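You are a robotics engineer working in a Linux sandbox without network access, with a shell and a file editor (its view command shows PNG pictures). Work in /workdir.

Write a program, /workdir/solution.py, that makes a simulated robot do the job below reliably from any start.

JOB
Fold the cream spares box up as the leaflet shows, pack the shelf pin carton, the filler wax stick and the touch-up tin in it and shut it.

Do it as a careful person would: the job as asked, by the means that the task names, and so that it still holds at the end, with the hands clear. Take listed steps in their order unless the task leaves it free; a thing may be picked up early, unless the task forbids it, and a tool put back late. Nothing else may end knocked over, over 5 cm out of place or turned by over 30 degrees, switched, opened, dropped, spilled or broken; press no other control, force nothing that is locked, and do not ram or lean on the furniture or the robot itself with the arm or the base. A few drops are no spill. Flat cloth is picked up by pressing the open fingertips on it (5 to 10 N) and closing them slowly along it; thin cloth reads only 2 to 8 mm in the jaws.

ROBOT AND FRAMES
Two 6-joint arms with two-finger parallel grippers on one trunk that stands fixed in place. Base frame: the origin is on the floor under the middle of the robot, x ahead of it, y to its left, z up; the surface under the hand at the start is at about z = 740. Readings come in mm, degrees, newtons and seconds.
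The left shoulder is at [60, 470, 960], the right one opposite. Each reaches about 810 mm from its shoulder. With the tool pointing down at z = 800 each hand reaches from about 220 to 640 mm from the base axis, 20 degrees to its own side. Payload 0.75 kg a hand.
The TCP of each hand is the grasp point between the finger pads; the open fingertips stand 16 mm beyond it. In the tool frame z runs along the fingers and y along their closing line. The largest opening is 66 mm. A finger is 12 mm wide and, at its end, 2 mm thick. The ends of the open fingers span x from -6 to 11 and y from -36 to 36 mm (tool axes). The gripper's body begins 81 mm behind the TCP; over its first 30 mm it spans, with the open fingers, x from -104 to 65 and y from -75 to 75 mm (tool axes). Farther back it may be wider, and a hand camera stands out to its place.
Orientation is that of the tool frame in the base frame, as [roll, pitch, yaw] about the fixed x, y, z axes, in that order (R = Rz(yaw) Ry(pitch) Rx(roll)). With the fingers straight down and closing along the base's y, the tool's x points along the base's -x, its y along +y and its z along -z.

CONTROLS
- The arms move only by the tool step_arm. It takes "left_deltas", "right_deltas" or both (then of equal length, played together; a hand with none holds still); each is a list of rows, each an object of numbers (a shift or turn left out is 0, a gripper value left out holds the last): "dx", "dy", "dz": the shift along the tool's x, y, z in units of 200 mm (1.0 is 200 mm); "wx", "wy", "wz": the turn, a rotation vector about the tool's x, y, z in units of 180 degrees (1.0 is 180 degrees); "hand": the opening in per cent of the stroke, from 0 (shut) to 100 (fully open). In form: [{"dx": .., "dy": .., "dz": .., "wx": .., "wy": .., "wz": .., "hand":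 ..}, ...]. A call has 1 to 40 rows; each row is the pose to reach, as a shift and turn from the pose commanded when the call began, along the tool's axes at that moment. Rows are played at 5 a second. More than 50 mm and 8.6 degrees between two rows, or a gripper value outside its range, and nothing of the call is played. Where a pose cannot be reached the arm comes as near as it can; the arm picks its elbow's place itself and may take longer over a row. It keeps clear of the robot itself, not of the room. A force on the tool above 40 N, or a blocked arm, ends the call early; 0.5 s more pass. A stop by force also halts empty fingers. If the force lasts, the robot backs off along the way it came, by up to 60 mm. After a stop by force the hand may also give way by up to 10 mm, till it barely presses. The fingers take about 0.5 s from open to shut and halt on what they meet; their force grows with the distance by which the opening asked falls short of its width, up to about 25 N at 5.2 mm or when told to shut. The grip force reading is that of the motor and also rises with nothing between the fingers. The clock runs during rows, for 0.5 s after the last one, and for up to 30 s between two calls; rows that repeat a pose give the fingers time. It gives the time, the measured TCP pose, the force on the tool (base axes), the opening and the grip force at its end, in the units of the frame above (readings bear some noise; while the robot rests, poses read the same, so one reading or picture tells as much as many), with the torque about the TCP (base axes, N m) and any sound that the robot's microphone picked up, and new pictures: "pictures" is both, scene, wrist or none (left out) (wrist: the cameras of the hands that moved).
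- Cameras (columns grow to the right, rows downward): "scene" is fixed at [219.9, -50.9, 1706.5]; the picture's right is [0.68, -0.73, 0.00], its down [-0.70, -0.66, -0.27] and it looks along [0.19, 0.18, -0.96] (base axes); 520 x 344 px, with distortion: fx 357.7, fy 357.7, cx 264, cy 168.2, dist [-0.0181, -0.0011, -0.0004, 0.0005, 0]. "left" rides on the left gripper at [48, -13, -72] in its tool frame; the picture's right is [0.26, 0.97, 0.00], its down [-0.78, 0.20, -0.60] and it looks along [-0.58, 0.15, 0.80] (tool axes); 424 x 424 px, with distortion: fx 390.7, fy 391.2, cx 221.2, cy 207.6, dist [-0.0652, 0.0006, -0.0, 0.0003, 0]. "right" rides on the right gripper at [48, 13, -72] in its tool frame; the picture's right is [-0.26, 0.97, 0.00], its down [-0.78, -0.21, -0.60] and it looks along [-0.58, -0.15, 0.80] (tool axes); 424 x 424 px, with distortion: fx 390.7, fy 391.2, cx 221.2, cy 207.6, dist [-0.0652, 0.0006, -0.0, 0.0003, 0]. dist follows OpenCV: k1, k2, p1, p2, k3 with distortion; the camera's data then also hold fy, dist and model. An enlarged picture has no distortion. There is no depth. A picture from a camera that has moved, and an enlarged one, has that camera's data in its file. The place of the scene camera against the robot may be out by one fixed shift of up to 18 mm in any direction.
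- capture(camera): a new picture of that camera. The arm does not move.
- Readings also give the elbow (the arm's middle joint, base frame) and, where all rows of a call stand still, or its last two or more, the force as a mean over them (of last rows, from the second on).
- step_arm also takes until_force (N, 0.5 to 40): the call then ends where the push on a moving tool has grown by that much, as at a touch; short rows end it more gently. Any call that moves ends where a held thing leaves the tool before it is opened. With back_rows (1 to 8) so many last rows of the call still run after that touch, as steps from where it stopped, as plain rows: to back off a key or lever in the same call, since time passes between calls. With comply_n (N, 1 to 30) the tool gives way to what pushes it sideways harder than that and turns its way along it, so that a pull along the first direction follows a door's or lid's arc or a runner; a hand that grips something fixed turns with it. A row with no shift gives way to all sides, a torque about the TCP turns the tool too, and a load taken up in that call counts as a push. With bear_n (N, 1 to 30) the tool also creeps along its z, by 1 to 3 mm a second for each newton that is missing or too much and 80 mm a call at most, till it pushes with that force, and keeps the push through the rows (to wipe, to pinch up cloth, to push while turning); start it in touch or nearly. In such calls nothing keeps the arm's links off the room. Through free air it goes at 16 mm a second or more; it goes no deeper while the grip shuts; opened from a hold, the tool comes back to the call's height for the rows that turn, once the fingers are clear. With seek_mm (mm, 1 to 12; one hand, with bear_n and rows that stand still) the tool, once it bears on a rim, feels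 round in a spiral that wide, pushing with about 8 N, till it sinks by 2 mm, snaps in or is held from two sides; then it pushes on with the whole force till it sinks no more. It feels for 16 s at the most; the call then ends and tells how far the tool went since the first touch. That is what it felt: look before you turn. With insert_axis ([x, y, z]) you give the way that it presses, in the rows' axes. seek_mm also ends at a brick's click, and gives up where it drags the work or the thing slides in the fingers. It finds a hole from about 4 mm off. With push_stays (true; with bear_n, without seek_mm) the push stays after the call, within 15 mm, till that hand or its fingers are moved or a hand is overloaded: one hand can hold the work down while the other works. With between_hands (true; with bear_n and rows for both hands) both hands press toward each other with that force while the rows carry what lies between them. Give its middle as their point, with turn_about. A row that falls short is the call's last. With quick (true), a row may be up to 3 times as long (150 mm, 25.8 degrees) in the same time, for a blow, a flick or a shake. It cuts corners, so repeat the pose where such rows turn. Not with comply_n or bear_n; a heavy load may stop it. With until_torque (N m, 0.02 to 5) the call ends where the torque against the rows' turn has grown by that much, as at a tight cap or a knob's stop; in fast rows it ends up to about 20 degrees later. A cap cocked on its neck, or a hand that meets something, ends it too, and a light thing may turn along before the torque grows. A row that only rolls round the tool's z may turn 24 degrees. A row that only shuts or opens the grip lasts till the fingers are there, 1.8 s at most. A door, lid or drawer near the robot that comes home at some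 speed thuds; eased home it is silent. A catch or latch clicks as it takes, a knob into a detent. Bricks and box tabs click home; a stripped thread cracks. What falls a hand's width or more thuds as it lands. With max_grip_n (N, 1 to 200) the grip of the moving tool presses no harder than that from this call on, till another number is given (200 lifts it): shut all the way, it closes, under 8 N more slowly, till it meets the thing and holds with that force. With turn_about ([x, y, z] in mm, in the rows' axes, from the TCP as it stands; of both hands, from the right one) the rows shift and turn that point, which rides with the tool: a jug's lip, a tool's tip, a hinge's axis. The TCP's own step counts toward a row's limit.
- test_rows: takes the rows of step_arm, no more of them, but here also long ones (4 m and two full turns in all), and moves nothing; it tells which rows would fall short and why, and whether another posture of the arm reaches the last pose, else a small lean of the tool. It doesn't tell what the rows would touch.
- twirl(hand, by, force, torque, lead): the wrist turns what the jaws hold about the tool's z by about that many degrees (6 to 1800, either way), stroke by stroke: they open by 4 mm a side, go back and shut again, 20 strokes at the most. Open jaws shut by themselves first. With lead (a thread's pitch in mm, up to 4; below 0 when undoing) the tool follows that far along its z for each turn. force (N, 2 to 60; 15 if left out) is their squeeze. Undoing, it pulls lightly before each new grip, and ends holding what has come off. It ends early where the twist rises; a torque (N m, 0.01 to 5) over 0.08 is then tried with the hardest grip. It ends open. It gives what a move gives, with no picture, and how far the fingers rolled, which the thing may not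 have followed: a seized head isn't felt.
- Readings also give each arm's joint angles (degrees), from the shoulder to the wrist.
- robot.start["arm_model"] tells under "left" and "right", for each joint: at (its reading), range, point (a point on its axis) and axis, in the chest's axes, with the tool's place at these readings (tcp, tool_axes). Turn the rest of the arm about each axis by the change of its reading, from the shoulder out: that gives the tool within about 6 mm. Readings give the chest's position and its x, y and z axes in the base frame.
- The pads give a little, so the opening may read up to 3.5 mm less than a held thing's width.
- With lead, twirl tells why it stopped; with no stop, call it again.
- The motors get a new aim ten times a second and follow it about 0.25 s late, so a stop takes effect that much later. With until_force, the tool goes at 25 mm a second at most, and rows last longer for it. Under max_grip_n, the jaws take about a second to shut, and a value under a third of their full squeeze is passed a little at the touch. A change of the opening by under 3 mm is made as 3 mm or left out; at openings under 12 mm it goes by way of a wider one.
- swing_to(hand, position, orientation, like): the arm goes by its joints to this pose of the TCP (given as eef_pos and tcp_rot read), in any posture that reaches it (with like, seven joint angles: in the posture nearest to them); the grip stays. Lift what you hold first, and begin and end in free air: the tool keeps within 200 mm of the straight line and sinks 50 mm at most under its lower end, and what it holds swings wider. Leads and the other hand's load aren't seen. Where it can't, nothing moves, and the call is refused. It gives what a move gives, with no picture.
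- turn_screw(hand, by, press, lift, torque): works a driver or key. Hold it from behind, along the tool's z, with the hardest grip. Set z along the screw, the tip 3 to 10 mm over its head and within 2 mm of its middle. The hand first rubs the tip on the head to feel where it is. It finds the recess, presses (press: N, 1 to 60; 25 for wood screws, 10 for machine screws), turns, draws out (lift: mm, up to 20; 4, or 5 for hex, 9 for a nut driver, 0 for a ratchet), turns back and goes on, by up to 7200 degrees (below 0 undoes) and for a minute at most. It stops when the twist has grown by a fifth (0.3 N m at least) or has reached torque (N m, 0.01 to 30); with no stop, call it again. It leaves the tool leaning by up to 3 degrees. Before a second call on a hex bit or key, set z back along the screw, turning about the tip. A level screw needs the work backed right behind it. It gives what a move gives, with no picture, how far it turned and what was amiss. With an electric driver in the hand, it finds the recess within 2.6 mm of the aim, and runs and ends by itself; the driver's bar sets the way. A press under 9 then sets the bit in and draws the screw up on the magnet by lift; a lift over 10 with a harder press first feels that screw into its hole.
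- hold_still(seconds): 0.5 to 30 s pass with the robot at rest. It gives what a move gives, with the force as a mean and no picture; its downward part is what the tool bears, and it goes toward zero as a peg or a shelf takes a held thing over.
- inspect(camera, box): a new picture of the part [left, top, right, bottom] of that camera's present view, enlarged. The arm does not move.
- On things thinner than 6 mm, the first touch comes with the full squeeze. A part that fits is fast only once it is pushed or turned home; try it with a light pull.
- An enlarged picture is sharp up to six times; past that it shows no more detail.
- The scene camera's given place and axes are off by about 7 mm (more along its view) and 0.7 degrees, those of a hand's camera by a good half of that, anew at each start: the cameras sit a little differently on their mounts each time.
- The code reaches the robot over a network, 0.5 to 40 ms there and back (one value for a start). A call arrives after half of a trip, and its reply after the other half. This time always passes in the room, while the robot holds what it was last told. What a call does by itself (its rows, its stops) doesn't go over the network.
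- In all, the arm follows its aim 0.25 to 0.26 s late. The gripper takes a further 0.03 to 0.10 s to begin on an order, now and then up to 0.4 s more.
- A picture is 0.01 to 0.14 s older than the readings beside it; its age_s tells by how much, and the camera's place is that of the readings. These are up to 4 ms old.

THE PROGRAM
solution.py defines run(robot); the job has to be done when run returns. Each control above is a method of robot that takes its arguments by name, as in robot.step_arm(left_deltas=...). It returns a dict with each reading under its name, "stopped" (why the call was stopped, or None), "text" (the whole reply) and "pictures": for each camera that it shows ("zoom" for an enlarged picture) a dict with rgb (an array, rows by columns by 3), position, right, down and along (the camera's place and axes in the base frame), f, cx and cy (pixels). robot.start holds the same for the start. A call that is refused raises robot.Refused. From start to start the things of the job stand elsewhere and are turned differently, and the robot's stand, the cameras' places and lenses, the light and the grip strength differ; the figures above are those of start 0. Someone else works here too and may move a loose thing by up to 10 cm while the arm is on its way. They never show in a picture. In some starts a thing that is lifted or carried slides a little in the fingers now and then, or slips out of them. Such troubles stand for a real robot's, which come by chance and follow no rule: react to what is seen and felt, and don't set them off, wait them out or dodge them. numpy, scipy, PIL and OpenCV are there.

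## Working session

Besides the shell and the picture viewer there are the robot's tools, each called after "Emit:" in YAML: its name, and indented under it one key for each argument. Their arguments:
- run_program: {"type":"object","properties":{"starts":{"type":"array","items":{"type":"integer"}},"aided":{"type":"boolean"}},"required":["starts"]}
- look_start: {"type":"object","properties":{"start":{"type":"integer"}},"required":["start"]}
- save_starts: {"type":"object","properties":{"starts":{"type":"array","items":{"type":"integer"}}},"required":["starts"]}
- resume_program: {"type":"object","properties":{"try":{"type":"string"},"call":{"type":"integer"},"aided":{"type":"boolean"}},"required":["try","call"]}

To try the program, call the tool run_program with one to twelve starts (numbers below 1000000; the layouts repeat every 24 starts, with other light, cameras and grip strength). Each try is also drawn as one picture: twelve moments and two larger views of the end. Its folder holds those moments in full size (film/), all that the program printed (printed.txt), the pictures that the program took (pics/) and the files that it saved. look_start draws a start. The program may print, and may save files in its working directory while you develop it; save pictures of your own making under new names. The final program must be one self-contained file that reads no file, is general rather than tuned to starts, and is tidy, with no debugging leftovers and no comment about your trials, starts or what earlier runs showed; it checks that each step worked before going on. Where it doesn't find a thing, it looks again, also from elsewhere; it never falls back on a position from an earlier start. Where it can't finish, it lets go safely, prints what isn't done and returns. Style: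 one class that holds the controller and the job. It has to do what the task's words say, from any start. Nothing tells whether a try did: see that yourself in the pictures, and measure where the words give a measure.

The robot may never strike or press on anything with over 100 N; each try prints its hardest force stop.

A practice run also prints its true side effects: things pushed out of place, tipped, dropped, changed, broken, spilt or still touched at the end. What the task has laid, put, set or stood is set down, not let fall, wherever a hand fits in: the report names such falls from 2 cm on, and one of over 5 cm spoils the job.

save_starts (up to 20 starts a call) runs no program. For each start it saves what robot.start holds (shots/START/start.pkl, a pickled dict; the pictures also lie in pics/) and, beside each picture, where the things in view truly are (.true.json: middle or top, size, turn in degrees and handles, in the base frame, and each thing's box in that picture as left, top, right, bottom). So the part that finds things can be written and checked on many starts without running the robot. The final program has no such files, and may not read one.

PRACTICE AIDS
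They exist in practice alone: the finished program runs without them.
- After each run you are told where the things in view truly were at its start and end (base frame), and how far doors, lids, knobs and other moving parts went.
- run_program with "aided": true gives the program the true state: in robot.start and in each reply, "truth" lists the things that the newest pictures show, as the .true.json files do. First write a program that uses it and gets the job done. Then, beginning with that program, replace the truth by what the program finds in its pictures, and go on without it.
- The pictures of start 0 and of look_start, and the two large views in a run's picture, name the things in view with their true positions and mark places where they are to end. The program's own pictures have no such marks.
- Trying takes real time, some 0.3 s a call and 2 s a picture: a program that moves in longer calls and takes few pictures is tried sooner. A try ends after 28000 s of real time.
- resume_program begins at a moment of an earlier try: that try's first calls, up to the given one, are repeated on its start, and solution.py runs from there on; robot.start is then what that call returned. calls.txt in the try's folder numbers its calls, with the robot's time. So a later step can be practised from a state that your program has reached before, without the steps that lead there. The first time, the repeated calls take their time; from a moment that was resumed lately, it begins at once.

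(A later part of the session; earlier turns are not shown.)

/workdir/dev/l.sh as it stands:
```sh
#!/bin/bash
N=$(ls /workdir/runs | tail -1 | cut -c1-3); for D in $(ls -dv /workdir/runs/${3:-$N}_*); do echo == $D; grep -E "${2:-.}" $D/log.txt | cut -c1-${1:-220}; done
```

Emit:
run_program:
  starts: [0,1,2,8,12,13,19,22]
  aided: true

```text
start 0: the program ran to its end; ended at 1376 s after 885 calls; force stops 0; side effects: none; picture: runs/054_start0/film.png
truly, at the start (base frame, mm): cream spares box middle [347.0, 104.0, 741.0], turned -108.0 degrees; shelf pin carton middle [427.0, 427.0, 749.0], turned -161.0 degrees; cream spares box inside top [351.0, 103.0, 743.0], turned -108.0 degrees; filler wax stick middle [529.0, 356.0, 748.0], turned -90.0 degrees; touch-up tin middle [528.0, -197.0, 750.0], turned 102.0 degrees; cream spares box right outer wall middle [309.0, -14.0, 741.0], turned to -0.0 degrees (shut 90.0, open 0.0); cream spares box right wall top middle [299.0, -47.0, 741.0], turned to 0.0 degrees (shut 90.0, open 0.0); cream spares box right front ear middle [233.0, 21.0, 741.0], turned to -0.0 degrees (shut 90.0, open 0.0); cream spares box right inner wall middle [289.0, -78.0, 741.0], turned to 0.0 degrees (shut 90.0, open 0.0); cream spares box right back ear middle [392.0, -30.0, 741.0], turned to 0.0 degrees (shut 90.0, open 0.0); cream spares box front wall middle [267.0, 129.0, 741.0], turned to 0.0 degrees (shut 90.0, open 0.0); cream spares box back wall middle [428.0, 78.0, 741.0], turned to -0.0 degrees (shut 90.0, open 0.0); cream spares box left front ear middle [302.0, 237.0, 741.0], turned to -0.0 degrees (shut 90.0, open 0.0); cream spares box left inner wall middle [405.0, 286.0, 741.0], turned to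 0.0 degrees (shut 90.0, open 0.0); cream spares box left wall top middle [395.0, 254.0, 741.0], turned to 0.0 degrees (shut 90.0, open 0.0); cream spares box right lid wing middle [475.0, -46.0, 741.0], turned to 0.0 degrees (shut 90.0, open 0.0)
truly, at the end (base frame, mm): cream spares box middle [350.0, -1.0, 741.0], turned -95.0 degrees; cream spares box left wall top middle [358.0, 89.0, 803.0], turned to 87.6 degrees (shut 90.0, open 0.0); cream spares box right wall top middle [343.0, -91.0, 803.0], turned to 85.6 degrees (shut 90.0, open 0.0); cream spares box left outer wall middle [358.0, 92.0, 772.0], turned to 89.5 degrees (shut 90.0, open 0.0); cream spares box left front ear middle [327.0, 91.0, 771.0], turned to 89.5 degrees (shut 90.0, open 0.0); cream spares box left inner wall middle [357.0, 85.0, 773.0], turned to 91.7 degrees (shut 90.0, open 0.0); cream spares box left lid wing middle [358.0, 80.0, 778.0], turned to 91.6 degrees (shut 90.0, open 0.0); cream spares box right outer wall middle [343.0, -94.0, 772.0], turned to 89.6 degrees (shut 90.0, open 0.0); cream spares box right inner wall middle [343.0, -87.0, 773.0], turned to 93.7 degrees (shut 90.0, open 0.0); cream spares box right lid wing middle [345.0, -82.0, 778.0], turned to 91.3 degrees (shut 90.0, open 0.0); cream spares box lid middle [351.0, -1.0, 800.0], turned to 91.5 degrees (shut 90.0, open 0.0); cream spares box front wall middle [296.0, 3.0, 772.0], turned to 89.4 degrees (shut 90.0, open 0.0); cream spares box tuck flap middle [299.0, 3.0, 771.0], turned to 88.1 degrees (shut 90.0, open 0.0); cream spares box back wall middle [404.0, -5.0, 772.0], turned to 91.0 degrees (shut 90.0, open 0.0)
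truly, parts that move: cream spares box right outer wall turns from 90 (shut) to 0 (open) degrees: -0 at the start, -0 to 90.5 on the way, 89.6 at the end; cream spares box right wall top turns from 90 (shut) to 0 (open) degrees: 0 at the start, 0 to 98.2 on the way, 85.6 at the end; cream spares box right front ear turns from 90 (shut) to 0 (open) degrees: -0 at the start, -26.8 to 167 on the way, 89.9 at the end; cream spares box right inner wall turns from 90 (shut) to 0 (open) degrees: 0 at the start, 0 to 101 on the way, 93.7 at the end; cream spares box right back ear turns from 90 (shut) to 0 (open) degrees: 0 at the start, 0 to 172 on the way, 90 at the end; cream spares box front wall turns from 90 (shut) to 0 (open) degrees: 0 at the start, 0 to 146 on the way, 89.4 at the end; cream spares box back wall turns from 90 (shut) to 0 (open) degrees: -0 at the start, -0 to 91 on the way, 91 at the end; cream spares box left front ear turns from 90 (shut) to 0 (open) degrees: -0 at the start, -26.8 to 169.5 on the way, 89.5 at the end
The box is folded, packed and shut.

start 1: the program ran to its end; ended at 1102 s after 731 calls; force stops 3, the hardest at 43 N; side effects: none; picture: runs/054_start1/film.png
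truly, at the start (base frame, mm): cream spares box middle [375.0, 33.0, 741.0], turned -123.0 degrees; shelf pin carton middle [594.0, 129.0, 749.0], turned 63.0 degrees; cream spares box inside top [379.0, 31.0, 743.0], turned -123.0 degrees; filler wax stick middle [305.0, 233.0, 748.0], turned 97.0 degrees; touch-up tin middle [497.0, -361.0, 750.0], turned 95.0 degrees; cream spares box right outer wall middle [307.0, -71.0, 741.0], turned to -0.0 degrees (shut 90.0, open 0.0); cream spares box right wall top middle [289.0, -99.0, 741.0], turned to 0.0 degrees (shut 90.0, open 0.0); cream spares box right inner wall middle [271.0, -127.0, 741.0], turned to 0.0 degrees (shut 90.0, open 0.0); cream spares box right back ear middle [383.0, -108.0, 741.0], turned to 0.0 degrees (shut 90.0, open 0.0); cream spares box left front ear middle [368.0, 174.0, 741.0], turned to -0.0 degrees (shut 90.0, open 0.0); cream spares box front wall middle [305.0, 79.0, 741.0], turned to 0.0 degrees (shut 90.0, open 0.0); cream spares box back wall middle [446.0, -13.0, 741.0], turned to -0.0 degrees (shut 90.0, open 0.0); cream spares box left outer wall middle [443.0, 137.0, 741.0], turned to -0.0 degrees (shut 90.0, open 0.0); cream spares box left wall top middle [462.0, 165.0, 741.0], turned to 0.0 degrees (shut 90.0, open 0.0); cream spares box right lid wing middle [459.0, -146.0, 741.0], turned to 0.0 degrees (shut 90.0, open 0.0); cream spares box left inner wall middle [480.0, 193.0, 741.0], turned to 0.0 degrees (shut 90.0, open 0.0)
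truly, at the end (base frame, mm): cream spares box middle [372.0, 3.0, 776.0], turned -103.0 degrees; shelf pin carton middle [405.0, 344.0, 749.0], turned -110.0 degrees; cream spares box inside top [376.0, 2.0, 775.0], turned -103.0 degrees; filler wax stick middle [488.0, 420.0, 748.0], turned -97.0 degrees; touch-up tin middle [497.0, -361.0, 750.0], turned 95.0 degrees; cream spares box right inner wall middle [331.0, -184.0, 777.0], turned to -0.0 degrees (shut 90.0, open 0.0); cream spares box left wall top middle [432.0, 123.0, 815.0], turned to 53.1 degrees (shut 90.0, open 0.0); cream spares box right wall top middle [338.0, -151.0, 777.0], turned to 0.2 degrees (shut 90.0, open 0.0); cream spares box left front ear middle [384.0, 88.0, 822.0], turned to 99.6 degrees (shut 90.0, open 0.0); cream spares box left inner wall middle [433.0, 93.0, 825.0], turned to 58.4 degrees (shut 90.0, open 0.0); cream spares box left outer wall middle [411.0, 109.0, 794.0], turned to 51.8 degrees (shut 90.0, open 0.0); cream spares box right front ear middle [347.0, -81.0, 823.0], turned to 94.7 degrees (shut 90.0, open 0.0); cream spares box right outer wall middle [345.0, -118.0, 776.0], turned to 0.3 degrees (shut 90.0, open 0.0); cream spares box right back ear middle [421.0, -101.0, 766.0], turned to 88.2 degrees (shut 90.0, open 0.0); cream spares box right lid wing middle [501.0, -133.0, 742.0], turned to 0.0 degrees (shut 90.0, open 0.0); cream spares box front wall middle [347.0, 9.0, 836.0], turned to 82.4 degrees (shut 90.0, open 0.0)
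truly, parts that move: cream spares box right outer wall turns from 90 (shut) to 0 (open) degrees: -0 at the start, -0 to 0.6 on the way, 0.3 at the end; cream spares box right wall top turns from 90 (shut) to 0 (open) degrees: 0 at the start, 0 to 0.3 on the way, 0.2 at the end; cream spares box right inner wall turns from 90 (shut) to 0 (open) degrees: 0 at the start, 0 to 0 on the way, -0 at the end; cream spares box right back ear turns from 90 (shut) to 0 (open) degrees: 0 at the start, -0.1 to 172 on the way, 88.2 at the end; cream spares box left front ear turns from 90 (shut) to 0 (open) degrees: -0 at the start, -27.7 to 167.5 on the way, 99.6 at the end; cream spares box front wall turns from 90 (shut) to 0 (open) degrees: 0 at the start, 0 to 146.3 on the way, 82.4 at the end; cream spares box back wall turns from 90 (shut) to 0 (open) degrees: -0 at the start, -0 to 86.4 on the way, 40.1 at the end; cream spares box left outer wall turns from 90 (shut) to 0 (open) degrees: -0 at the start, -0.1 to 91.5 on the way, 51.8 at the end
Trouble while trying to lock the left side: stopped in row 10 (left hand): the force on the tool passed its limit at 43 N (the readings are from after the stop); the commanded pose is now the measured one
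Trouble while trying to lock the left side: stopped in row 3 (left hand): the force on the tool passed its limit at 40 N (the readings are from after the stop); the commanded pose is now the measured one
Trouble while trying to lock the left side: stopped in row 21 (left hand): the force on the tool passed its limit at 40 N (the readings are from after the stop); the commanded pose is now the measured one
Trouble while trying to lock the left side: the box does not look as it should
Trouble while trying to lock the left side: the box does not look as it should
Stopped: the box does not look as it should. Not done: lock the left side; lock the right side; straighten the box; pack the shelf pin carton; pack the filler wax stick; pack the touch-up tin; fold the tuck flap; fold the left lid wing; fold the right lid wing; straighten the box; shut the lid.

start 2: the program ran to its end; ended at 1555 s after 1057 calls; force stops 0; side effects: sp box right roll is still touched; picture: runs/054_start2/film.png
truly, at the start (base frame, mm): cream spares box middle [359.0, -124.0, 741.0], turned -93.0 degrees; shelf pin carton middle [513.0, 173.0, 749.0], turned -159.0 degrees; cream spares box inside top [363.0, -124.0, 743.0], turned -93.0 degrees; filler wax stick middle [388.0, 208.0, 748.0], turned 42.0 degrees; touch-up tin middle [410.0, -448.0, 750.0], turned -55.0 degrees; cream spares box left inner wall middle [369.0, 67.0, 741.0], turned to 0.0 degrees (shut 90.0, open 0.0); cream spares box left wall top middle [367.0, 33.0, 741.0], turned to 0.0 degrees (shut 90.0, open 0.0); cream spares box left outer wall middle [365.0, 0.0, 741.0], turned to -0.0 degrees (shut 90.0, open 0.0); cream spares box left front ear middle [282.0, -6.0, 741.0], turned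 to -0.0 degrees (shut 90.0, open 0.0); cream spares box left back ear middle [448.0, -15.0, 741.0], turned to 0.0 degrees (shut 90.0, open 0.0); cream spares box right outer wall middle [352.0, -248.0, 741.0], turned to -0.0 degrees (shut 90.0, open 0.0); cream spares box right wall top middle [351.0, -282.0, 741.0], turned to 0.0 degrees (shut 90.0, open 0.0); cream spares box right back ear middle [436.0, -242.0, 741.0], turned to 0.0 degrees (shut 90.0, open 0.0); cream spares box right front ear middle [270.0, -234.0, 741.0], turned to -0.0 degrees (shut 90.0, open 0.0); cream spares box right inner wall middle [349.0, -315.0, 741.0], turned to 0.0 degrees (shut 90.0, open 0.0); cream spares box back wall middle [443.0, -129.0, 741.0], turned to -0.0 degrees (shut 90.0, open 0.0)
truly, at the end (base frame, mm): cream spares box middle [413.0, -292.0, 860.0], turned -33.0 degrees; cream spares box inside top [411.0, -288.0, 862.0], turned -33.0 degrees; cream spares box right wall top middle [397.0, -324.0, 963.0], turned to 89.7 degrees (shut 90.0, open 0.0); cream spares box right lid wing middle [414.0, -318.0, 945.0], turned to 92.4 degrees (shut 90.0, open 0.0); cream spares box right outer wall middle [426.0, -321.0, 953.0], turned to 89.5 degrees (shut 90.0, open 0.0); cream spares box lid middle [359.0, -298.0, 885.0], turned to 90.6 degrees (shut 90.0, open 0.0); cream spares box back wall middle [386.0, -244.0, 889.0], turned to 90.9 degrees (shut 90.0, open 0.0); cream spares box front wall middle [384.0, -347.0, 857.0], turned to 89.4 degrees (shut 90.0, open 0.0); cream spares box left wall top middle [318.0, -273.0, 809.0], turned to 87.3 degrees (shut 90.0, open 0.0); cream spares box left inner wall middle [347.0, -271.0, 799.0], turned to 92.4 degrees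 (shut 90.0, open 0.0); cream spares box left outer wall middle [344.0, -269.0, 793.0], turned to 89.6 degrees (shut 90.0, open 0.0)
truly, parts that move: cream spares box left inner wall turns from 90 (shut) to 0 (open) degrees: 0 at the start, 0 to 107.3 on the way, 92.4 at the end; cream spares box left wall top turns from 90 (shut) to 0 (open) degrees: 0 at the start, 0 to 95.9 on the way, 87.3 at the end; cream spares box left outer wall turns from 90 (shut) to 0 (open) degrees: -0 at the start, -0 to 91.1 on the way, 89.6 at the end; cream spares box left front ear turns from 90 (shut) to 0 (open) degrees: -0 at the start, -27.9 to 172 on the way, 89.5 at the end; cream spares box left back ear turns from 90 (shut) to 0 (open) degrees: 0 at the start, 0 to 172 on the way, 89.5 at the end; cream spares box right outer wall turns from 90 (shut) to 0 (open) degrees: -0 at the start, -0 to 90.5 on the way, 89.5 at the end; cream spares box right wall top turns from 90 (shut) to 0 (open) degrees: 0 at the start, 0 to 98 on the way, 89.7 at the end; cream spares box right back ear turns from 90 (shut) to 0 (open) degrees: 0 at the start, -0.1 to 172 on the way, 89.5 at the end
Trouble while trying to shut the lid: the lid's flaps did not go in
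Trouble while trying to shut the lid: the lid's flaps did not go in
Trouble while trying to shut the lid: the box does not look as it should
Trouble while trying to shut the lid: the box does not look as it should
Trouble while trying to shut the lid: the box does not look as it should
Stopped: the box does not look as it should. Not done: shut the lid.

start 8: the program ran to its end; ended at 1448 s after 944 calls; force stops 0; side effects: none; picture: runs/054_start8/film.png
truly, at the start (base frame, mm): cream spares box middle [316.0, 17.0, 741.0], turned -114.0 degrees; shelf pin carton middle [359.0, 287.0, 749.0], turned -52.0 degrees; cream spares box inside top [320.0, 15.0, 743.0], turned -114.0 degrees; filler wax stick middle [231.0, 305.0, 748.0], turned -169.0 degrees; touch-up tin middle [399.0, -236.0, 750.0], turned -118.0 degrees; cream spares box right back ear middle [345.0, -121.0, 741.0], turned to 0.0 degrees (shut 90.0, open 0.0); cream spares box right outer wall middle [265.0, -96.0, 741.0], turned to -0.0 degrees (shut 90.0, open 0.0); cream spares box right wall top middle [251.0, -127.0, 741.0], turned to 0.0 degrees (shut 90.0, open 0.0); cream spares box right lid wing middle [426.0, -147.0, 741.0], turned to 0.0 degrees (shut 90.0, open 0.0); cream spares box back wall middle [394.0, -18.0, 741.0], turned to -0.0 degrees (shut 90.0, open 0.0); cream spares box right inner wall middle [238.0, -157.0, 741.0], turned to 0.0 degrees (shut 90.0, open 0.0); cream spares box lid middle [469.0, -52.0, 741.0], turned to -0.0 degrees (shut 90.0, open 0.0); cream spares box right front ear middle [194.0, -52.0, 741.0], turned to -0.0 degrees (shut 90.0, open 0.0); cream spares box front wall middle [240.0, 52.0, 741.0], turned to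 0.0 degrees (shut 90.0, open 0.0); cream spares box left inner wall middle [395.0, 191.0, 741.0], turned to 0.0 degrees (shut 90.0, open 0.0); cream spares box left wall top middle [381.0, 161.0, 741.0], turned to 0.0 degrees (shut 90.0, open 0.0)
truly, at the end (base frame, mm): cream spares box middle [347.0, 7.0, 741.0], turned -92.0 degrees; cream spares box left wall top middle [350.0, 98.0, 803.0], turned to 86.7 degrees (shut 90.0, open 0.0); cream spares box right wall top middle [344.0, -83.0, 803.0], turned to 88.2 degrees (shut 90.0, open 0.0); cream spares box left outer wall middle [350.0, 101.0, 772.0], turned to 89.6 degrees (shut 90.0, open 0.0); cream spares box left inner wall middle [350.0, 94.0, 773.0], turned to 92.6 degrees (shut 90.0, open 0.0); cream spares box left lid wing middle [351.0, 89.0, 778.0], turned to 92.0 degrees (shut 90.0, open 0.0); cream spares box left front ear middle [320.0, 98.0, 771.0], turned to 89.5 degrees (shut 90.0, open 0.0); cream spares box right outer wall middle [344.0, -86.0, 772.0], turned to 89.6 degrees (shut 90.0, open 0.0); cream spares box right inner wall middle [344.0, -79.0, 773.0], turned to 91.1 degrees (shut 90.0, open 0.0); cream spares box right lid wing middle [345.0, -74.0, 778.0], turned to 91.8 degrees (shut 90.0, open 0.0); cream spares box right front ear middle [313.0, -82.0, 771.0], turned to 89.7 degrees (shut 90.0, open 0.0); cream spares box lid middle [348.0, 7.0, 800.0], turned to 91.5 degrees (shut 90.0, open 0.0); cream spares box back wall middle [401.0, 5.0, 772.0], turned to 91.0 degrees (shut 90.0, open 0.0); cream spares box tuck flap middle [296.0, 9.0, 771.0], turned to 88.1 degrees (shut 90.0, open 0.0); cream spares box front wall middle [293.0, 9.0, 772.0], turned to 89.3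 degrees (shut 90.0, open 0.0); leaflet middle [697.0, 125.0, 873.0], turned -90.0 degrees
truly, parts that move: cream spares box right back ear turns from 90 (shut) to 0 (open) degrees: 0 at the start, -0.1 to 172 on the way, 89.8 at the end; cream spares box right outer wall turns from 90 (shut) to 0 (open) degrees: -0 at the start, -0.1 to 90.6 on the way, 89.6 at the end; cream spares box right wall top turns from 90 (shut) to 0 (open) degrees: 0 at the start, 0 to 98.5 on the way, 88.2 at the end; cream spares box right lid wing turns from 90 (shut) to 0 (open) degrees: 0 at the start, 0 to 154.8 on the way, 91.8 at the end; cream spares box back wall turns from 90 (shut) to 0 (open) degrees: -0 at the start, -0 to 91.1 on the way, 91 at the end; cream spares box right inner wall turns from 90 (shut) to 0 (open) degrees: 0 at the start, 0 to 102.6 on the way, 91.1 at the end; cream spares box lid turns from 90 (shut) to 0 (open) degrees: -0 at the start, -1.3 to 91.5 on the way, 91.5 at the end; cream spares box right front ear turns from 90 (shut) to 0 (open) degrees: -0 at the start, -22.8 to 165.1 on the way, 89.7 at the end
Trouble while trying to lock the right side: a pose was out of reach
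The left hand could not withdraw: a pose was out of reach
The box is folded, packed and shut.

start 12: the program ran to its end; ended at 1495 s after 986 calls; force stops 0; side effects: none; picture: runs/054_start12/film.png
truly, at the start (base frame, mm): cream spares box middle [302.0, 36.0, 741.0], turned -113.0 degrees; shelf pin carton middle [554.0, 196.0, 749.0], turned 137.0 degrees; cream spares box inside top [306.0, 35.0, 743.0], turned -113.0 degrees; filler wax stick middle [236.0, 247.0, 748.0], turned -5.0 degrees; touch-up tin middle [301.0, -234.0, 750.0], turned 160.0 degrees; cream spares box left inner wall middle [378.0, 212.0, 741.0], turned to 0.0 degrees (shut 90.0, open 0.0); cream spares box left wall top middle [365.0, 181.0, 741.0], turned to 0.0 degrees (shut 90.0, open 0.0); cream spares box left outer wall middle [351.0, 150.0, 741.0], turned to -0.0 degrees (shut 90.0, open 0.0); cream spares box left front ear middle [271.0, 173.0, 741.0], turned to -0.0 degrees (shut 90.0, open 0.0); cream spares box right back ear middle [334.0, -101.0, 741.0], turned to 0.0 degrees (shut 90.0, open 0.0); cream spares box right lid wing middle [415.0, -126.0, 741.0], turned to 0.0 degrees (shut 90.0, open 0.0); cream spares box left back ear middle [423.0, 108.0, 741.0], turned to 0.0 degrees (shut 90.0, open 0.0); cream spares box right outer wall middle [253.0, -78.0, 741.0], turned to -0.0 degrees (shut 90.0, open 0.0); cream spares box right wall top middle [240.0, -109.0, 741.0], turned to 0.0 degrees (shut 90.0, open 0.0); cream spares box right inner wall middle [227.0, -139.0, 741.0], turned to 0.0 degrees (shut 90.0, open 0.0); cream spares box back wall middle [380.0, 3.0, 741.0], turned to -0.0 degrees (shut 90.0, open 0.0)
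truly, at the end (base frame, mm): cream spares box middle [351.0, 2.0, 741.0], turned -90.0 degrees; cream spares box left wall top middle [350.0, 92.0, 803.0], turned to 87.2 degrees (shut 90.0, open 0.0); cream spares box right wall top middle [351.0, -89.0, 803.0], turned to 87.5 degrees (shut 90.0, open 0.0); cream spares box left outer wall middle [350.0, 95.0, 772.0], turned to 89.6 degrees (shut 90.0, open 0.0); cream spares box right outer wall middle [351.0, -92.0, 772.0], turned to 89.6 degrees (shut 90.0, open 0.0); cream spares box left inner wall middle [350.0, 88.0, 773.0], turned to 92.1 degrees (shut 90.0, open 0.0); cream spares box left lid wing middle [351.0, 83.0, 778.0], turned to 91.7 degrees (shut 90.0, open 0.0); cream spares box right inner wall middle [351.0, -85.0, 773.0], turned to 91.8 degrees (shut 90.0, open 0.0); cream spares box right lid wing middle [352.0, -80.0, 778.0], turned to 92.0 degrees (shut 90.0, open 0.0); cream spares box left front ear middle [320.0, 92.0, 771.0], turned to 89.5 degrees (shut 90.0, open 0.0); cream spares box lid middle [351.0, 2.0, 800.0], turned to 91.4 degrees (shut 90.0, open 0.0); cream spares box back wall middle [404.0, 2.0, 772.0], turned to 91.0 degrees (shut 90.0, open 0.0); cream spares box tuck flap middle [299.0, 1.0, 771.0], turned to 88.2 degrees (shut 90.0, open 0.0); cream spares box front wall middle [296.0, 1.0, 772.0], turned to 89.3 degrees (shut 90.0, open 0.0)
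truly, parts that move: cream spares box left inner wall turns from 90 (shut) to 0 (open) degrees: 0 at the start, 0 to 104.1 on the way, 92.1 at the end; cream spares box left wall top turns from 90 (shut) to 0 (open) degrees: 0 at the start, 0 to 94.2 on the way, 87.2 at the end; cream spares box left outer wall turns from 90 (shut) to 0 (open) degrees: -0 at the start, -0 to 91.5 on the way, 89.6 at the end; cream spares box left front ear turns from 90 (shut) to 0 (open) degrees: -0 at the start, -25.9 to 167.4 on the way, 89.5 at the end; cream spares box right back ear turns from 90 (shut) to 0 (open) degrees: 0 at the start, 0 to 172 on the way, 90.1 at the end; cream spares box right lid wing turns from 90 (shut) to 0 (open) degrees: 0 at the start, 0 to 155 on the way, 92 at the end; cream spares box left back ear turns from 90 (shut) to 0 (open) degrees: 0 at the start, 0 to 172 on the way, 89.5 at the end; cream spares box right outer wall turns from 90 (shut) to 0 (open) degrees: -0 at the start, -0 to 90.4 on the way, 89.6 at the end
Trouble while trying to lock the right side: a pose was out of reach
The left hand could not withdraw: a pose was out of reach
The box is folded, packed and shut.

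start 13: the program ran to its end; ended at 975 s after 639 calls; force stops 3, the hardest at 44 N; side effects: none; picture: runs/054_start13/film.png
truly, at the start (base frame, mm): cream spares box middle [249.0, -5.0, 741.0], turned -103.0 degrees; shelf pin carton middle [398.0, 201.0, 749.0], turned -136.0 degrees; cream spares box inside top [253.0, -6.0, 743.0], turned -103.0 degrees; filler wax stick middle [388.0, 337.0, 748.0], turned 40.0 degrees; touch-up tin middle [356.0, -356.0, 750.0], turned -173.0 degrees; cream spares box right lid wing middle [389.0, -144.0, 741.0], turned to 0.0 degrees (shut 90.0, open 0.0); cream spares box right back ear middle [305.0, -134.0, 741.0], turned to 0.0 degrees (shut 90.0, open 0.0); cream spares box lid middle [412.0, -42.0, 741.0], turned to -0.0 degrees (shut 90.0, open 0.0); cream spares box tuck flap middle [489.0, -60.0, 741.0], turned to -0.0 degrees (shut 90.0, open 0.0); cream spares box back wall middle [331.0, -24.0, 741.0], turned to -0.0 degrees (shut 90.0, open 0.0); cream spares box right outer wall middle [221.0, -126.0, 741.0], turned to -0.0 degrees (shut 90.0, open 0.0); cream spares box right wall top middle [214.0, -159.0, 741.0], turned to 0.0 degrees (shut 90.0, open 0.0); cream spares box right inner wall middle [207.0, -192.0, 741.0], turned to 0.0 degrees (shut 90.0, open 0.0); cream spares box left lid wing middle [436.0, 59.0, 741.0], turned to 0.0 degrees (shut 90.0, open 0.0); cream spares box left inner wall middle [291.0, 181.0, 741.0], turned to 0.0 degrees (shut 90.0, open 0.0); leaflet middle [695.0, -151.0, 873.0], turned -89.0 degrees
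truly, at the end (base frame, mm): cream spares box middle [375.0, 7.0, 762.0], turned -89.0 degrees; shelf pin carton middle [503.0, 341.0, 749.0], turned 74.0 degrees; cream spares box inside top [380.0, 7.0, 762.0], turned -89.0 degrees; filler wax stick middle [388.0, 337.0, 748.0], turned 40.0 degrees; touch-up tin middle [356.0, -356.0, 750.0], turned -173.0 degrees; cream spares box left wall top middle [393.0, 137.0, 810.0], turned to 48.7 degrees (shut 90.0, open 0.0); cream spares box right inner wall middle [378.0, -185.0, 763.0], turned to -0.0 degrees (shut 90.0, open 0.0); cream spares box left inner wall middle [398.0, 108.0, 821.0], turned to 60.7 degrees (shut 90.0, open 0.0); cream spares box right wall top middle [378.0, -151.0, 763.0], turned to 0.2 degrees (shut 90.0, open 0.0); cream spares box left outer wall middle [383.0, 119.0, 784.0], turned to 52.2 degrees (shut 90.0, open 0.0); cream spares box left front ear middle [356.0, 91.0, 803.0], turned to 101.7 degrees (shut 90.0, open 0.0); cream spares box right outer wall middle [377.0, -117.0, 763.0], turned to 0.2 degrees (shut 90.0, open 0.0); cream spares box right front ear middle [359.0, -82.0, 803.0], turned to 94.0 degrees (shut 90.0, open 0.0); cream spares box left back ear middle [443.0, 92.0, 773.0], turned to 102.6 degrees (shut 90.0, open 0.0); cream spares box left lid wing middle [531.0, 113.0, 779.0], turned to 0.0 degrees (shut 90.0, open 0.0); cream spares box right back ear middle [446.0, -81.0, 774.0], turned to 93.6 degrees (shut 90.0, open 0.0)
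truly, parts that move: cream spares box right lid wing turns from 90 (shut) to 0 (open) degrees: 0 at the start, 0 to 0.1 on the way, 0 at the end; cream spares box right back ear turns from 90 (shut) to 0 (open) degrees: 0 at the start, -0.1 to 172 on the way, 93.6 at the end; cream spares box lid turns from 90 (shut) to 0 (open) degrees: -0 at the start, -1 to -0 on the way, -0.5 at the end; cream spares box tuck flap turns from 90 (shut) to 0 (open) degrees: -0 at the start, -0 to -0 on the way, 0 at the end; cream spares box back wall turns from 90 (shut) to 0 (open) degrees: -0 at the start, -0 to 90.1 on the way, 42.5 at the end; cream spares box right outer wall turns from 90 (shut) to 0 (open) degrees: -0 at the start, -0.1 to 0.9 on the way, 0.2 at the end; cream spares box right wall top turns from 90 (shut) to 0 (open) degrees: 0 at the start, 0 to 0.3 on the way, 0.2 at the end; cream spares box right inner wall turns from 90 (shut) to 0 (open) degrees: 0 at the start, 0 to 0 on the way, -0 at the end
Trouble while trying to lock the left side: stopped in row 10 (left hand): the force on the tool passed its limit at 44 N (the readings are from after the stop); the commanded pose is now the measured one
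Trouble while trying to lock the left side: stopped in row 19 (left hand): the force on the tool passed its limit at 40 N (the readings are from after the stop); the commanded pose is now the measured one
Trouble while trying to lock the left side: stopped in row 18 (left hand): the force on the tool passed its limit at 40 N (the readings are from after the stop); the commanded pose is now the measured one
Trouble while trying to lock the left side: the box does not look as it should
Trouble while trying to lock the left side: the box does not look as it should
Stopped: the box does not look as it should. Not done: lock the left side; lock the right side; straighten the box; pack the shelf pin carton; pack the filler wax stick; pack the touch-up tin; fold the tuck flap; fold the left lid wing; fold the right lid wing; straighten the box; shut the lid.

start 19: the program ran to its end; ended at 986 s after 703 calls; force stops 1, the hardest at 57 N; side effects: none; picture: runs/054_start19/film.png
truly, at the start (base frame, mm): cream spares box middle [351.0, -137.0, 741.0], turned -94.0 degrees; shelf pin carton middle [322.0, 257.0, 749.0], turned 22.0 degrees; cream spares box inside top [355.0, -137.0, 743.0], turned -94.0 degrees; filler wax stick middle [484.0, 173.0, 748.0], turned 98.0 degrees; touch-up tin middle [396.0, -415.0, 750.0], turned 165.0 degrees; cream spares box left inner wall middle [365.0, 53.0, 741.0], turned to 0.0 degrees (shut 90.0, open 0.0); cream spares box left wall top middle [363.0, 20.0, 741.0], turned to 0.0 degrees (shut 90.0, open 0.0); cream spares box left outer wall middle [360.0, -13.0, 741.0], turned to -0.0 degrees (shut 90.0, open 0.0); cream spares box left front ear middle [277.0, -18.0, 741.0], turned to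 -0.0 degrees (shut 90.0, open 0.0); cream spares box left back ear middle [442.0, -30.0, 741.0], turned to 0.0 degrees (shut 90.0, open 0.0); cream spares box right outer wall middle [342.0, -261.0, 741.0], turned to -0.0 degrees (shut 90.0, open 0.0); cream spares box right wall top middle [339.0, -295.0, 741.0], turned to 0.0 degrees (shut 90.0, open 0.0); cream spares box right back ear middle [425.0, -257.0, 741.0], turned to 0.0 degrees (shut 90.0, open 0.0); cream spares box right inner wall middle [336.0, -328.0, 741.0], turned to 0.0 degrees (shut 90.0, open 0.0); cream spares box right front ear middle [259.0, -244.0, 741.0], turned to -0.0 degrees (shut 90.0, open 0.0); cream spares box right lid wing middle [510.0, -254.0, 741.0], turned to 0.0 degrees (shut 90.0, open 0.0)
truly, at the end (base frame, mm): cream spares box middle [361.0, 0.0, 775.0], turned -94.0 degrees; shelf pin carton middle [362.0, 339.0, 749.0], turned 68.0 degrees; filler wax stick middle [485.0, 344.0, 748.0], turned 73.0 degrees; touch-up tin middle [396.0, -415.0, 750.0], turned 165.0 degrees; cream spares box right inner wall middle [348.0, -191.0, 776.0], turned to -0.0 degrees (shut 90.0, open 0.0); cream spares box left wall top middle [403.0, 128.0, 815.0], turned to 49.2 degrees (shut 90.0, open 0.0); cream spares box right wall top middle [350.0, -158.0, 776.0], turned to 0.2 degrees (shut 90.0, open 0.0); cream spares box left inner wall middle [409.0, 99.0, 825.0], turned to 61.5 degrees (shut 90.0, open 0.0); cream spares box left front ear middle [361.0, 90.0, 821.0], turned to 90.8 degrees (shut 90.0, open 0.0); cream spares box left outer wall middle [385.0, 111.0, 794.0], turned to 50.8 degrees (shut 90.0, open 0.0); cream spares box right front ear middle [348.0, -87.0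, 822.0], turned to 95.4 degrees (shut 90.0, open 0.0); cream spares box right outer wall middle [352.0, -124.0, 776.0], turned to 0.1 degrees (shut 90.0, open 0.0); cream spares box right back ear middle [426.0, -95.0, 766.0], turned to 89.7 degrees (shut 90.0, open 0.0); cream spares box left back ear middle [439.0, 84.0, 765.0], turned to 90.8 degrees (shut 90.0, open 0.0); cream spares box right lid wing middle [509.0, -116.0, 742.0], turned to 0.0 degrees (shut 90.0, open 0.0); cream spares box front wall middle [335.0, 2.0, 835.0], turned to 82.7 degrees (shut 90.0, open 0.0)
truly, parts that move: cream spares box left inner wall turns from 90 (shut) to 0 (open) degrees: 0 at the start, 0 to 109.6 on the way, 61.5 at the end; cream spares box left wall top turns from 90 (shut) to 0 (open) degrees: 0 at the start, 0 to 96.8 on the way, 49.2 at the end; cream spares box left outer wall turns from 90 (shut) to 0 (open) degrees: -0 at the start, -0.1 to 90.7 on the way, 50.8 at the end; cream spares box left front ear turns from 90 (shut) to 0 (open) degrees: -0 at the start, -27.9 to 171.6 on the way, 90.8 at the end; cream spares box left back ear turns from 90 (shut) to 0 (open) degrees: 0 at the start, 0 to 172 on the way, 90.8 at the end; cream spares box right outer wall turns from 90 (shut) to 0 (open) degrees: -0 at the start, -0 to 0.3 on the way, 0.1 at the end; cream spares box right wall top turns from 90 (shut) to 0 (open) degrees: 0 at the start, 0 to 0.3 on the way, 0.2 at the end; cream spares box right back ear turns from 90 (shut) to 0 (open) degrees: 0 at the start, -0.1 to 172 on the way, 89.7 at the end
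Trouble while trying to lock the left side: stopped in row 8 (left hand): the force on the tool passed its limit at 57 N (the readings are from after the stop); the commanded pose is now the measured one
Trouble while trying to lock the left side: the box does not look as it should
Trouble while trying to lock the left side: the box does not look as it should
Trouble while trying to lock the left side: the box does not look as it should
Trouble while trying to lock the left side: the box does not look as it should
Stopped: the box does not look as it should. Not done: lock the left side; lock the right side; straighten the box; pack the shelf pin carton; pack the filler wax stick; pack the touch-up tin; fold the tuck flap; fold the left lid wing; fold the right lid wing; straighten the box; shut the lid.

start 22: the program ran to its end; ended at 1262 s after 821 calls; force stops 3, the hardest at 56 N; side effects: none; picture: runs/054_start22/film.png
truly, at the start (base frame, mm): cream spares box middle [301.0, -66.0, 741.0], turned -113.0 degrees; shelf pin carton middle [512.0, 86.0, 749.0], turned 69.0 degrees; cream spares box inside top [305.0, -68.0, 743.0], turned -113.0 degrees; filler wax stick middle [438.0, 330.0, 748.0], turned -161.0 degrees; touch-up tin middle [255.0, -349.0, 750.0], turned -15.0 degrees; cream spares box left inner wall middle [375.0, 110.0, 741.0], turned to 0.0 degrees (shut 90.0, open 0.0); cream spares box left wall top middle [362.0, 79.0, 741.0], turned to 0.0 degrees (shut 90.0, open 0.0); cream spares box left outer wall middle [349.0, 48.0, 741.0], turned to -0.0 degrees (shut 90.0, open 0.0); cream spares box left front ear middle [269.0, 71.0, 741.0], turned to -0.0 degrees (shut 90.0, open 0.0); cream spares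 box right back ear middle [334.0, -203.0, 741.0], turned to 0.0 degrees (shut 90.0, open 0.0); cream spares box right lid wing middle [416.0, -228.0, 741.0], turned to 0.0 degrees (shut 90.0, open 0.0); cream spares box back wall middle [379.0, -99.0, 741.0], turned to -0.0 degrees (shut 90.0, open 0.0); cream spares box lid middle [456.0, -131.0, 741.0], turned to -0.0 degrees (shut 90.0, open 0.0); cream spares box right outer wall middle [253.0, -181.0, 741.0], turned to -0.0 degrees (shut 90.0, open 0.0); cream spares box left back ear middle [422.0, 6.0, 741.0], turned to 0.0 degrees (shut 90.0, open 0.0); cream spares box right wall top middle [240.0, -212.0, 741.0], turned to 0.0 degrees (shut 90.0, open 0.0)
truly, at the end (base frame, mm): cream spares box middle [381.0, 33.0, 741.0], turned -104.0 degrees; shelf pin carton middle [322.0, 341.0, 749.0], turned 65.0 degrees; cream spares box inside top [385.0, 33.0, 743.0], turned -104.0 degrees; filler wax stick middle [438.0, 330.0, 748.0], turned -161.0 degrees; touch-up tin middle [255.0, -349.0, 750.0], turned -15.0 degrees; cream spares box left lid wing middle [460.0, 122.0, 855.0], turned to 0.0 degrees (shut 90.0, open 0.0); cream spares box right lid wing middle [411.0, -81.0, 855.0], turned to 0.1 degrees (shut 90.0, open 0.0); cream spares box left wall top middle [402.0, 121.0, 803.0], turned to 87.4 degrees (shut 90.0, open 0.0); cream spares box left front ear middle [373.0, 128.0, 771.0], turned to 89.5 degrees (shut 90.0, open 0.0); cream spares box left outer wall middle [403.0, 124.0, 772.0], turned to 89.5 degrees (shut 90.0, open 0.0); cream spares box left inner wall middle [401.0, 117.0, 773.0], turned to 91.9 degrees (shut 90.0, open 0.0); cream spares box tuck flap middle [438.0, 20.0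, 934.0], turned to -0.0 degrees (shut 90.0, open 0.0); cream spares box right wall top middle [360.0, -54.0, 803.0], turned to 86.8 degrees (shut 90.0, open 0.0); cream spares box right back ear middle [390.0, -61.0, 771.0], turned to 89.5 degrees (shut 90.0, open 0.0); cream spares box right outer wall middle [359.0, -57.0, 772.0], turned to 89.5 degrees (shut 90.0, open 0.0); cream spares box lid middle [436.0, 20.0, 855.0], turned to -0.8 degrees (shut 90.0, open 0.0)
truly, parts that move: cream spares box left inner wall turns from 90 (shut) to 0 (open) degrees: 0 at the start, 0 to 102.4 on the way, 91.9 at the end; cream spares box left wall top turns from 90 (shut) to 0 (open) degrees: 0 at the start, 0 to 94.1 on the way, 87.4 at the end; cream spares box left outer wall turns from 90 (shut) to 0 (open) degrees: -0 at the start, -0.1 to 91.3 on the way, 89.5 at the end; cream spares box left front ear turns from 90 (shut) to 0 (open) degrees: -0 at the start, -26.3 to 166.7 on the way, 89.5 at the end; cream spares box right back ear turns from 90 (shut) to 0 (open) degrees: 0 at the start, -0.1 to 172 on the way, 89.5 at the end; cream spares box right lid wing turns from 90 (shut) to 0 (open) degrees: 0 at the start, 0 to 0.1 on the way, 0.1 at the end; cream spares box back wall turns from 90 (shut) to 0 (open) degrees: -0 at the start, -0 to 89.4 on the way, 89.4 at the end; cream spares box lid turns from 90 (shut) to 0 (open) degrees: -0 at the start, -0.9 to -0 on the way, -0.8 at the end
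Trouble while trying to lock the right side: stopped in row 10 (right hand): the force on the tool passed its limit at 47 N (the readings are from after the stop); the commanded pose is now the measured one
The left hand could not withdraw: stopped in row 6 (left hand): the force on the tool passed its limit at 40 N (the readings are from after the stop) (hand on the other arm); the commanded pose is now the measured one
Trouble while trying to lock the right side: a pose was out of reach
The left hand could not withdraw: a pose was out of reach
Trouble while trying to straighten the box: a pose was out of reach
The left hand could not withdraw: a pose was out of reach
The right hand could not withdraw: a pose was out of reach
Trouble while trying to straighten the box: a pose was out of reach
The left hand could not withdraw: a pose was out of reach
The right hand could not withdraw: a pose was out of reach
Trouble while trying to straighten the box: a pose was out of reach
The left hand could not withdraw: a pose was out of reach
The right hand could not withdraw: a pose was out of reach
Trouble while trying to straighten the box: a pose was out of reach
The left hand could not withdraw: a pose was out of reach
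The right hand could not withdraw: a pose was out of reach
Trouble while trying to straighten the box: stopped in row 2 (right hand): the force on the tool passed its limit at 56 N (the readings are from after the stop) (hand on the other arm); the commanded pose is now the measured one
The left hand could not withdraw: a pose was out of reach
Stopped: could not straighten the box. Not done: straighten the box; pack the shelf pin carton; pack the filler wax stick; pack the touch-up tin; fold the tuck flap; fold the left lid wing; fold the right lid wing; straighten the box; shut the lid.
```

```bash
cd /workdir/dev; ./l.sh 170 '\] (\?|! (FAIL|STOP|REF|CRASH))' | sed -E 's/ +/ /g' | head -120
```

```text
== /workdir/runs/054_start0
[85 96s] ? T touch-up tin scene 0.0 [309. 271. 0.]
[546 825s] ? V roll_side/locate mis=0.005 [ 1. 0.3 -0.1] LO=50/51 LI=20/12
[611 957s] ! STOPPED fold_side/seat_side/pinch_side stopped in row 7 (right hand): the held thing left the tool; the commanded pose is now the measured one
[662 1028s] ? V is_packed/locate mis=0.029 [ 8.4 0.6 -0.5]
[867 1332s] ? V is_shut/locate mis=0.003 [ 1.7 0.9 -0.1] LID=87/87 TUCK=97/92 LW=78/92 RW=152/91
[884 1370s] ? V is_shut/locate mis=0.004 [1.2 0.9 0.1] LID=88/92 TUCK=97/88 LW=77/92 RW=146/91
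== /workdir/runs/054_start1
[85 95s] ? T touch-up tin scene 0.0 [456.1 244.3 0. ]
[598 880s] ! STOPPED fold_side/seat_side/pinch_side stopped in row 5 (left hand): the held thing left the tool; the commanded pose is now the measured one
[612 912s] ! STOPPED fold_side/seat_side/pinch_side stopped in row 10 (left hand): the force on the tool passed its limit at 43 N (the readings are from after the stop); 
[612 912s] ! FAIL Failed('stopped in row 10 (left hand): the force on the tool passed its limit at 43 N (the readings are from after the stop); the commanded pose is now 
[643 961s] ? V roll_side/locate mis=0.008 [ 0.8 -0.6 0.3] BW=58/50 LID=-15/-0 LO=50/52 LT=90/43 LI=8/59
[646 972s] ! STOPPED fold_side/seat_side/pinch_side stopped in row 3 (left hand): the force on the tool passed its limit at 40 N (the readings are from after the stop); t
[646 972s] ! FAIL Failed('stopped in row 3 (left hand): the force on the tool passed its limit at 40 N (the readings are from after the stop); the commanded pose is now t
[661 991s] ? V is_locked/locate mis=0.006 [ 0.9 -0.1 -0.1] LO=51/52 LT=90/50 LI=90/64
[677 1024s] ? V roll_side/locate mis=0.007 [ 0.9 -0.3 -0.2] LO=50/52 LT=90/50 LI=82/64
[679 1034s] ! STOPPED fold_side/roll_side stopped in row 21 (left hand): the force on the tool passed its limit at 40 N (the readings are from after the stop); the comman
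[679 1034s] ! FAIL Failed('stopped in row 21 (left hand): the force on the tool passed its limit at 40 N (the readings are from after the stop); the commanded pose is now
[694 1052s] ? V is_locked/locate mis=0.096 [-2.6 12.1 -0.8] BW=60/40 LID=21/-1 LO=50/52 LT=90/53 LI=82/58
[699 1058s] ? V is_locked/locate mis=0.102 [-7.1 18.8 -4. ] BW=86/40 LO=51/52 LT=90/53 LI=82/58
[708 1070s] ? V is_locked/locate mis=0.105 [-2.3 22.1 -5.4] BW=77/40 LO=45/52 LT=90/53 LI=82/58
[713 1075s] ? V is_locked/locate mis=0.093 [-3.4 15.5 -1.4] BW=82/40 LID=14/-1 LO=50/52 LT=90/53 LI=82/58
[722 1087s] ? V is_locked/locate mis=0.100 [-4. 17. -2.4] BW=70/40 LID=11/-1 LO=50/52 LT=90/53 LI=82/58
[727 1093s] ? V is_locked/locate mis=0.101 [-7.1 18.8 -3.8] BW=86/40 LO=50/52 LT=90/53 LI=82/58
== /workdir/runs/054_start2
[82 91s] ? T touch-up tin scene 0.0 [-703.4 204.5 0. ]
[83 91s] ? T touch-up tin scene 0.22 [-5.8 3.7 0. ]
[86 94s] ? T touch-up tin left 0.0 [-823.6 306.2 0. ]
[90 98s] ? T touch-up tin left 0.0 [-715.1 238. 0. ]
[94 102s] ? T touch-up tin left 0.0 [-812.8 554. 0. ]
[98 106s] ? T touch-up tin left 0.0 [-518.8 174.8 0. ]
[102 110s] ? T touch-up tin left 0.0 [-728.6 672. 0. ]
[106 114s] ? T touch-up tin left 0.0 [-314. 580.9 0. ]
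[110 118s] ? T touch-up tin right 0.2 [-8.3 1.2 0. ]
[114 122s] ? T touch-up tin right 0.0 [-278. -66.3 0. ]
[189 204s] ? T touch-up tin scene 0.01 [ 1.4 -7.6 0. ]
[192 208s] ? T touch-up tin scene 0.0 [-722. 206.7 0. ]
[193 208s] ? T touch-up tin scene 0.21 [-7.1 4.6 0. ]
[196 211s] ? T touch-up tin left 0.0 [-700.1 396.8 0. ]
[200 215s] ? T touch-up tin left 0.0 [-721.2 216.6 0. ]
[204 219s] ? T touch-up tin left 0.0 [-691.7 395.7 0. ]
[208 223s] ? T touch-up tin left 0.0 [-518.8 174.8 0. ]
[212 227s] ? T touch-up tin left 0.0 [-726.9 674.5 0. ]
[216 231s] ? T touch-up tin left 0.0 [-313.1 582.1 0. ]
[220 235s] ? T touch-up tin right 0.18 [-8.3 1.2 0. ]
[224 239s] ? T touch-up tin right 0.0 [-280.1 -66.6 0. ]
[707 1038s] ? V is_locked/locate mis=0.027 [0.7 0. 0.1] RO=90/90
[718 1049s] ? V is_packed/locate mis=0.026 [0.7 0. 0.1]
[776 1126s] ? V is_packed/locate mis=0.027 [0.9 0.2 0.2]
[783 1131s] ? V is_packed/locate mis=0.028 [0.9 0.2 0.2]
[808 1162s] ? V is_packed/locate mis=0.027 [0.8 0.4 0.2]
[815 1167s] ? V is_bent/locate mis=0.026 [0.8 0.4 0.2] TUCK=0/-0
[846 1220s] ? V is_bent/locate mis=0.026 [ 0.2 -0.2 -0.2] TUCK=62/63
[852 1226s] ? V is_bent/locate mis=0.026 [ 0.7 -0.2 -0.2] LW=0/0
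[882 1276s] ? V is_bent/locate mis=0.028 [ 0.6 -0.1 0.2] LW=90/91
[888 1283s] ? V is_bent/locate mis=0.028 [ 0.6 -0.1 0.2] RW=0/0
[897 1295s] ? V holding_front_wall/locate mis=0.028 [0.2 0.7 0.2]
[918 1333s] ? V is_bent/locate mis=0.041 [0.4 0.2 0.1] RW=91/92
[923 1338s] ? V is_bent/locate mis=0.033 [0.4 0.2 0.1] RW=94/92
[929 1347s] ? V is_square/locate mis=0.042 [0.4 0.2 0.1]
[934 1351s] ? V is_square/locate mis=0.033 [0.4 0.2 0.1]
[939 1356s] ? V is_shut/locate mis=0.040 [0.4 0.2 0.1] LID=-1/-1 TUCK=62/63 LW=91/91 RW=92/92
[944 1364s] ? V is_shut/locate mis=0.034 [0.4 0.2 0.1] LID=-2/-1 TUCK=62/63 LW=90/91 RW=93/92
[952 1382s] ? V shut_lid/locate mis=0.031 [ 0.5 -0.1 0.2]
[963 1401s] ? V is_shut/locate mis=0.006 [-0. 1. -0.2] LID=88/86 TUCK=94/93 LW=68/91 RW=100/92
[963 1401s] ! FAIL Failed("the lid's flaps did not go in") ['shut_lid:1456']
[975 1417s] ? V is_shut/locate mis=0.014 [ 0.5 -0. 0.2] LID=88/86 TUCK=92/93 LW=68/91 RW=100/92
[983 1432s] ? V shut_lid/locate mis=0.007 [ 1. -0.1 0.2] LW=68/91
[994 1451s] ? V is_shut/locate mis=0.006 [0.8 0.4 0. ] LID=88/91 TUCK=92/88 LW=68/91 RW=100/92
[994 1451s] ! FAIL Failed("the lid's flaps did not go in") ['shut_lid:1456']
[1006 1466s] ? V is_shut/locate mis=1.000 [146.1 334.8 -43.3] FW=98/89 LID=68/91 TUCK=0/88 LW=39/89 RW=11/92
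[1011 1474s] ? V is_shut/locate mis=0.068 [ -2.7 -28.2 -43.9] BW=99/91 LID=-1/91 TUCK=-44/88 LW=83/89 RW=12/92
[1020 1487s] ? V is_shut/locate mis=1.000 [127.5 331.9 -55.1] LID=59/91 TUCK=116/88 LW=82/89 RW=-20/92
[1025 1495s] ? V is_shut/locate mis=0.054 [ 2. -23.3 -47.1] FW=80/89 LID=4/91 TUCK=-38/88 LW=77/89 RW=11/92
[1034 1510s] ? V is_shut/locate mis=1.000 [141.5 326.7 -51.7] FW=96/89 LID=60/91 TUCK=120/89 LW=47/89 RW=-10/92
[1039 1519s] ? V is_shut/locate mis=0.066 [ 0.3 -25.3 -43.3] FW=82/89 LID=2/91 TUCK=-39/89 LW=80/89 RW=18/92
[1048 1534s] ? V is_shut/locate mis=1.000 [129.4 334.7 -54. ] LID=76/91 TUCK=101/89 LW=-5/89 RW=-35/92
[1053 1543s] ? V is_shut/locate mis=0.066 [ 1.2 -23.2 -40.6] LID=7/91 TUCK=-30/89 LW=80/89 RW=22/92
== /workdir/runs/054_start8
[85 97s] ? T touch-up tin scene 0.0 [-297.9 -408.9 0. ]
[582 849s] ? V raise_flap/locate mis=0.002 [-0.1 0.5 -0.1] LI=15/5
[601 903s] ! STOPPED fold_side/seat_side/pinch_side stopped in row 5 (left hand): the held thing left the tool; the commanded pose is now the measured one
[640 965s] ? V raise_flap/locate mis=0.005 [ 0.2 2.6 -0.5]
[651 986s] ? V raise_flap/locate mis=0.004 [0.6 0.8 0.1] RI=12/5
[659 1012s] ? V roll_side/locate mis=0.005 [0.1 0.8 0.1] RO=51/51 RI=20/6
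[694 1069s] ? T shelf pin carton left 0.21 [ 18.1 2.3 -61.7]
[755 1145s] ? T filler wax stick box 0.33 [-12.1 1.4 2.3]
[926 1404s] ? V is_shut/locate mis=0.010 [-0.3 -0.1 -0.1] LID=89/87 TUCK=108/93 LW=88/92 RW=92/92
[943 1442s] ? V is_shut/locate mis=0.007 [-0. 0.9 -0.2] LID=90/92 TUCK=101/88 LW=84/92 RW=128/92
== /workdir/runs/054_start12
[85 96s] ? T touch-up tin scene 0.0 [ 222.1 -170.1 0. ]
[95 106s] ? T shelf pin carton left 0.45 [-8.4 -0.2 -2.5]
[98 108s] ? T shelf pin carton left 0.51 [-7.3 0.1 -0.5]
[116 130s] ? T shelf pin carton scene 0.12 [15.1 -9.7 42.5]
[608 888s] ? V roll_side/locate mis=0.017 [-0.5 -0.1 -0.5] LO=49/51 LI=23/12
[612 898s] ! STOPPED fold_side/seat_side/pinch_side stopped in row 7 (left hand): the held thing left the tool; the commanded pose is now the measured one
[705 1069s] ? T shelf pin carton left 0.06 [ 27.6 -0.7 -71.5]
[709 1074s] ? T shelf pin carton scene 0.17 [14. -7.9 44.5]
[775 1168s] ? T filler wax stick box 0.25 [ 8.9 -1.7 -0.1]
[859 1289s] ? V holding_front_wall/locate mis=0.027 [ 0.6 0.3 -0.2]
[895 1345s] ? V holding_front_wall/locate mis=0.029 [-0.4 -0.4 0.4]
[931 1400s] ? V holding_front_wall/locate mis=0.034 [0.4 0.3 0.4]
[968 1451s] ? V is_shut/locate mis=0.008 [0. 0. 0.1] LID=87/86 TUCK=102/94 LW=91/92 RW=99/92
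[985 1488s] ? V is_shut/locate mis=0.009 [ 0.6 0.3 -0.2] LID=89/91 TUCK=102/88 LW=94/92 RW=84/92
== /workdir/runs/054_start13
[85 95s] ? T touch-up tin scene 0.0 [ 155.6 -344. 0. ]
[116 130s] ? T shelf pin carton scene 0.24 [-4.8 10.1 17.9]
[507 753s] ! STOPPED fold_side/seat_side/pinch_side stopped in row 5 (left hand): the held thing left the tool; the commanded pose is now the measured one
[521 785s] ! STOPPED fold_side/seat_side/pinch_side stopped in row 10 (left hand): the force on the tool passed its limit at 44 N (the readings are from after the stop); 
[521 785s] ! FAIL Failed('stopped in row 10 (left hand): the force on the tool passed its limit at 44 N (the readings are from after the stop); the commanded pose is now 
[536 803s] ? V is_locked/locate mis=0.037 [-2.7 14.1 -0.5] LID=16/-0 LO=56/52 LT=90/48 LI=90/64
[552 836s] ? V roll_side/locate mis=0.004 [ 2.2 -0.2 0. ] LID=8/-0 LO=49/52 LT=90/48 LI=16/64
[554 844s] ! STOPPED fold_side/roll_side stopped in row 19 (left hand): the force on the tool passed its limit at 40 N (the readings are from after the stop); the command
[554 844s] ! FAIL Failed('stopped in row 19 (left hand): the force on the tool passed its limit at 40 N (the readings are from after the stop); the commanded pose is now 
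[569 862s] ? V is_locked/locate mis=0.036 [-3.8 14.3 -0.5] LID=18/-0 LO=56/52 LT=90/49 LI=16/60
[585 896s] ? V roll_side/locate mis=0.005 [ 1. -0.2 -0.1] BW=82/90 LID=10/-1 LO=50/52 LT=90/49 LI=12/60
[587 905s] ! STOPPED fold_side/roll_side stopped in row 18 (left hand): the force on the tool passed its limit at 40 N (the readings are from after the stop); the command
[587 905s] ! FAIL Failed('stopped in row 18 (left hand): the force on the tool passed its limit at 40 N (the readings are from after the stop); the commanded pose is now 
[602 923s] ? V is_locked/locate mis=0.044 [ 0.6 12.5 0.1] LID=-22/-0 LO=52/52 LT=90/49 LI=12/61
```

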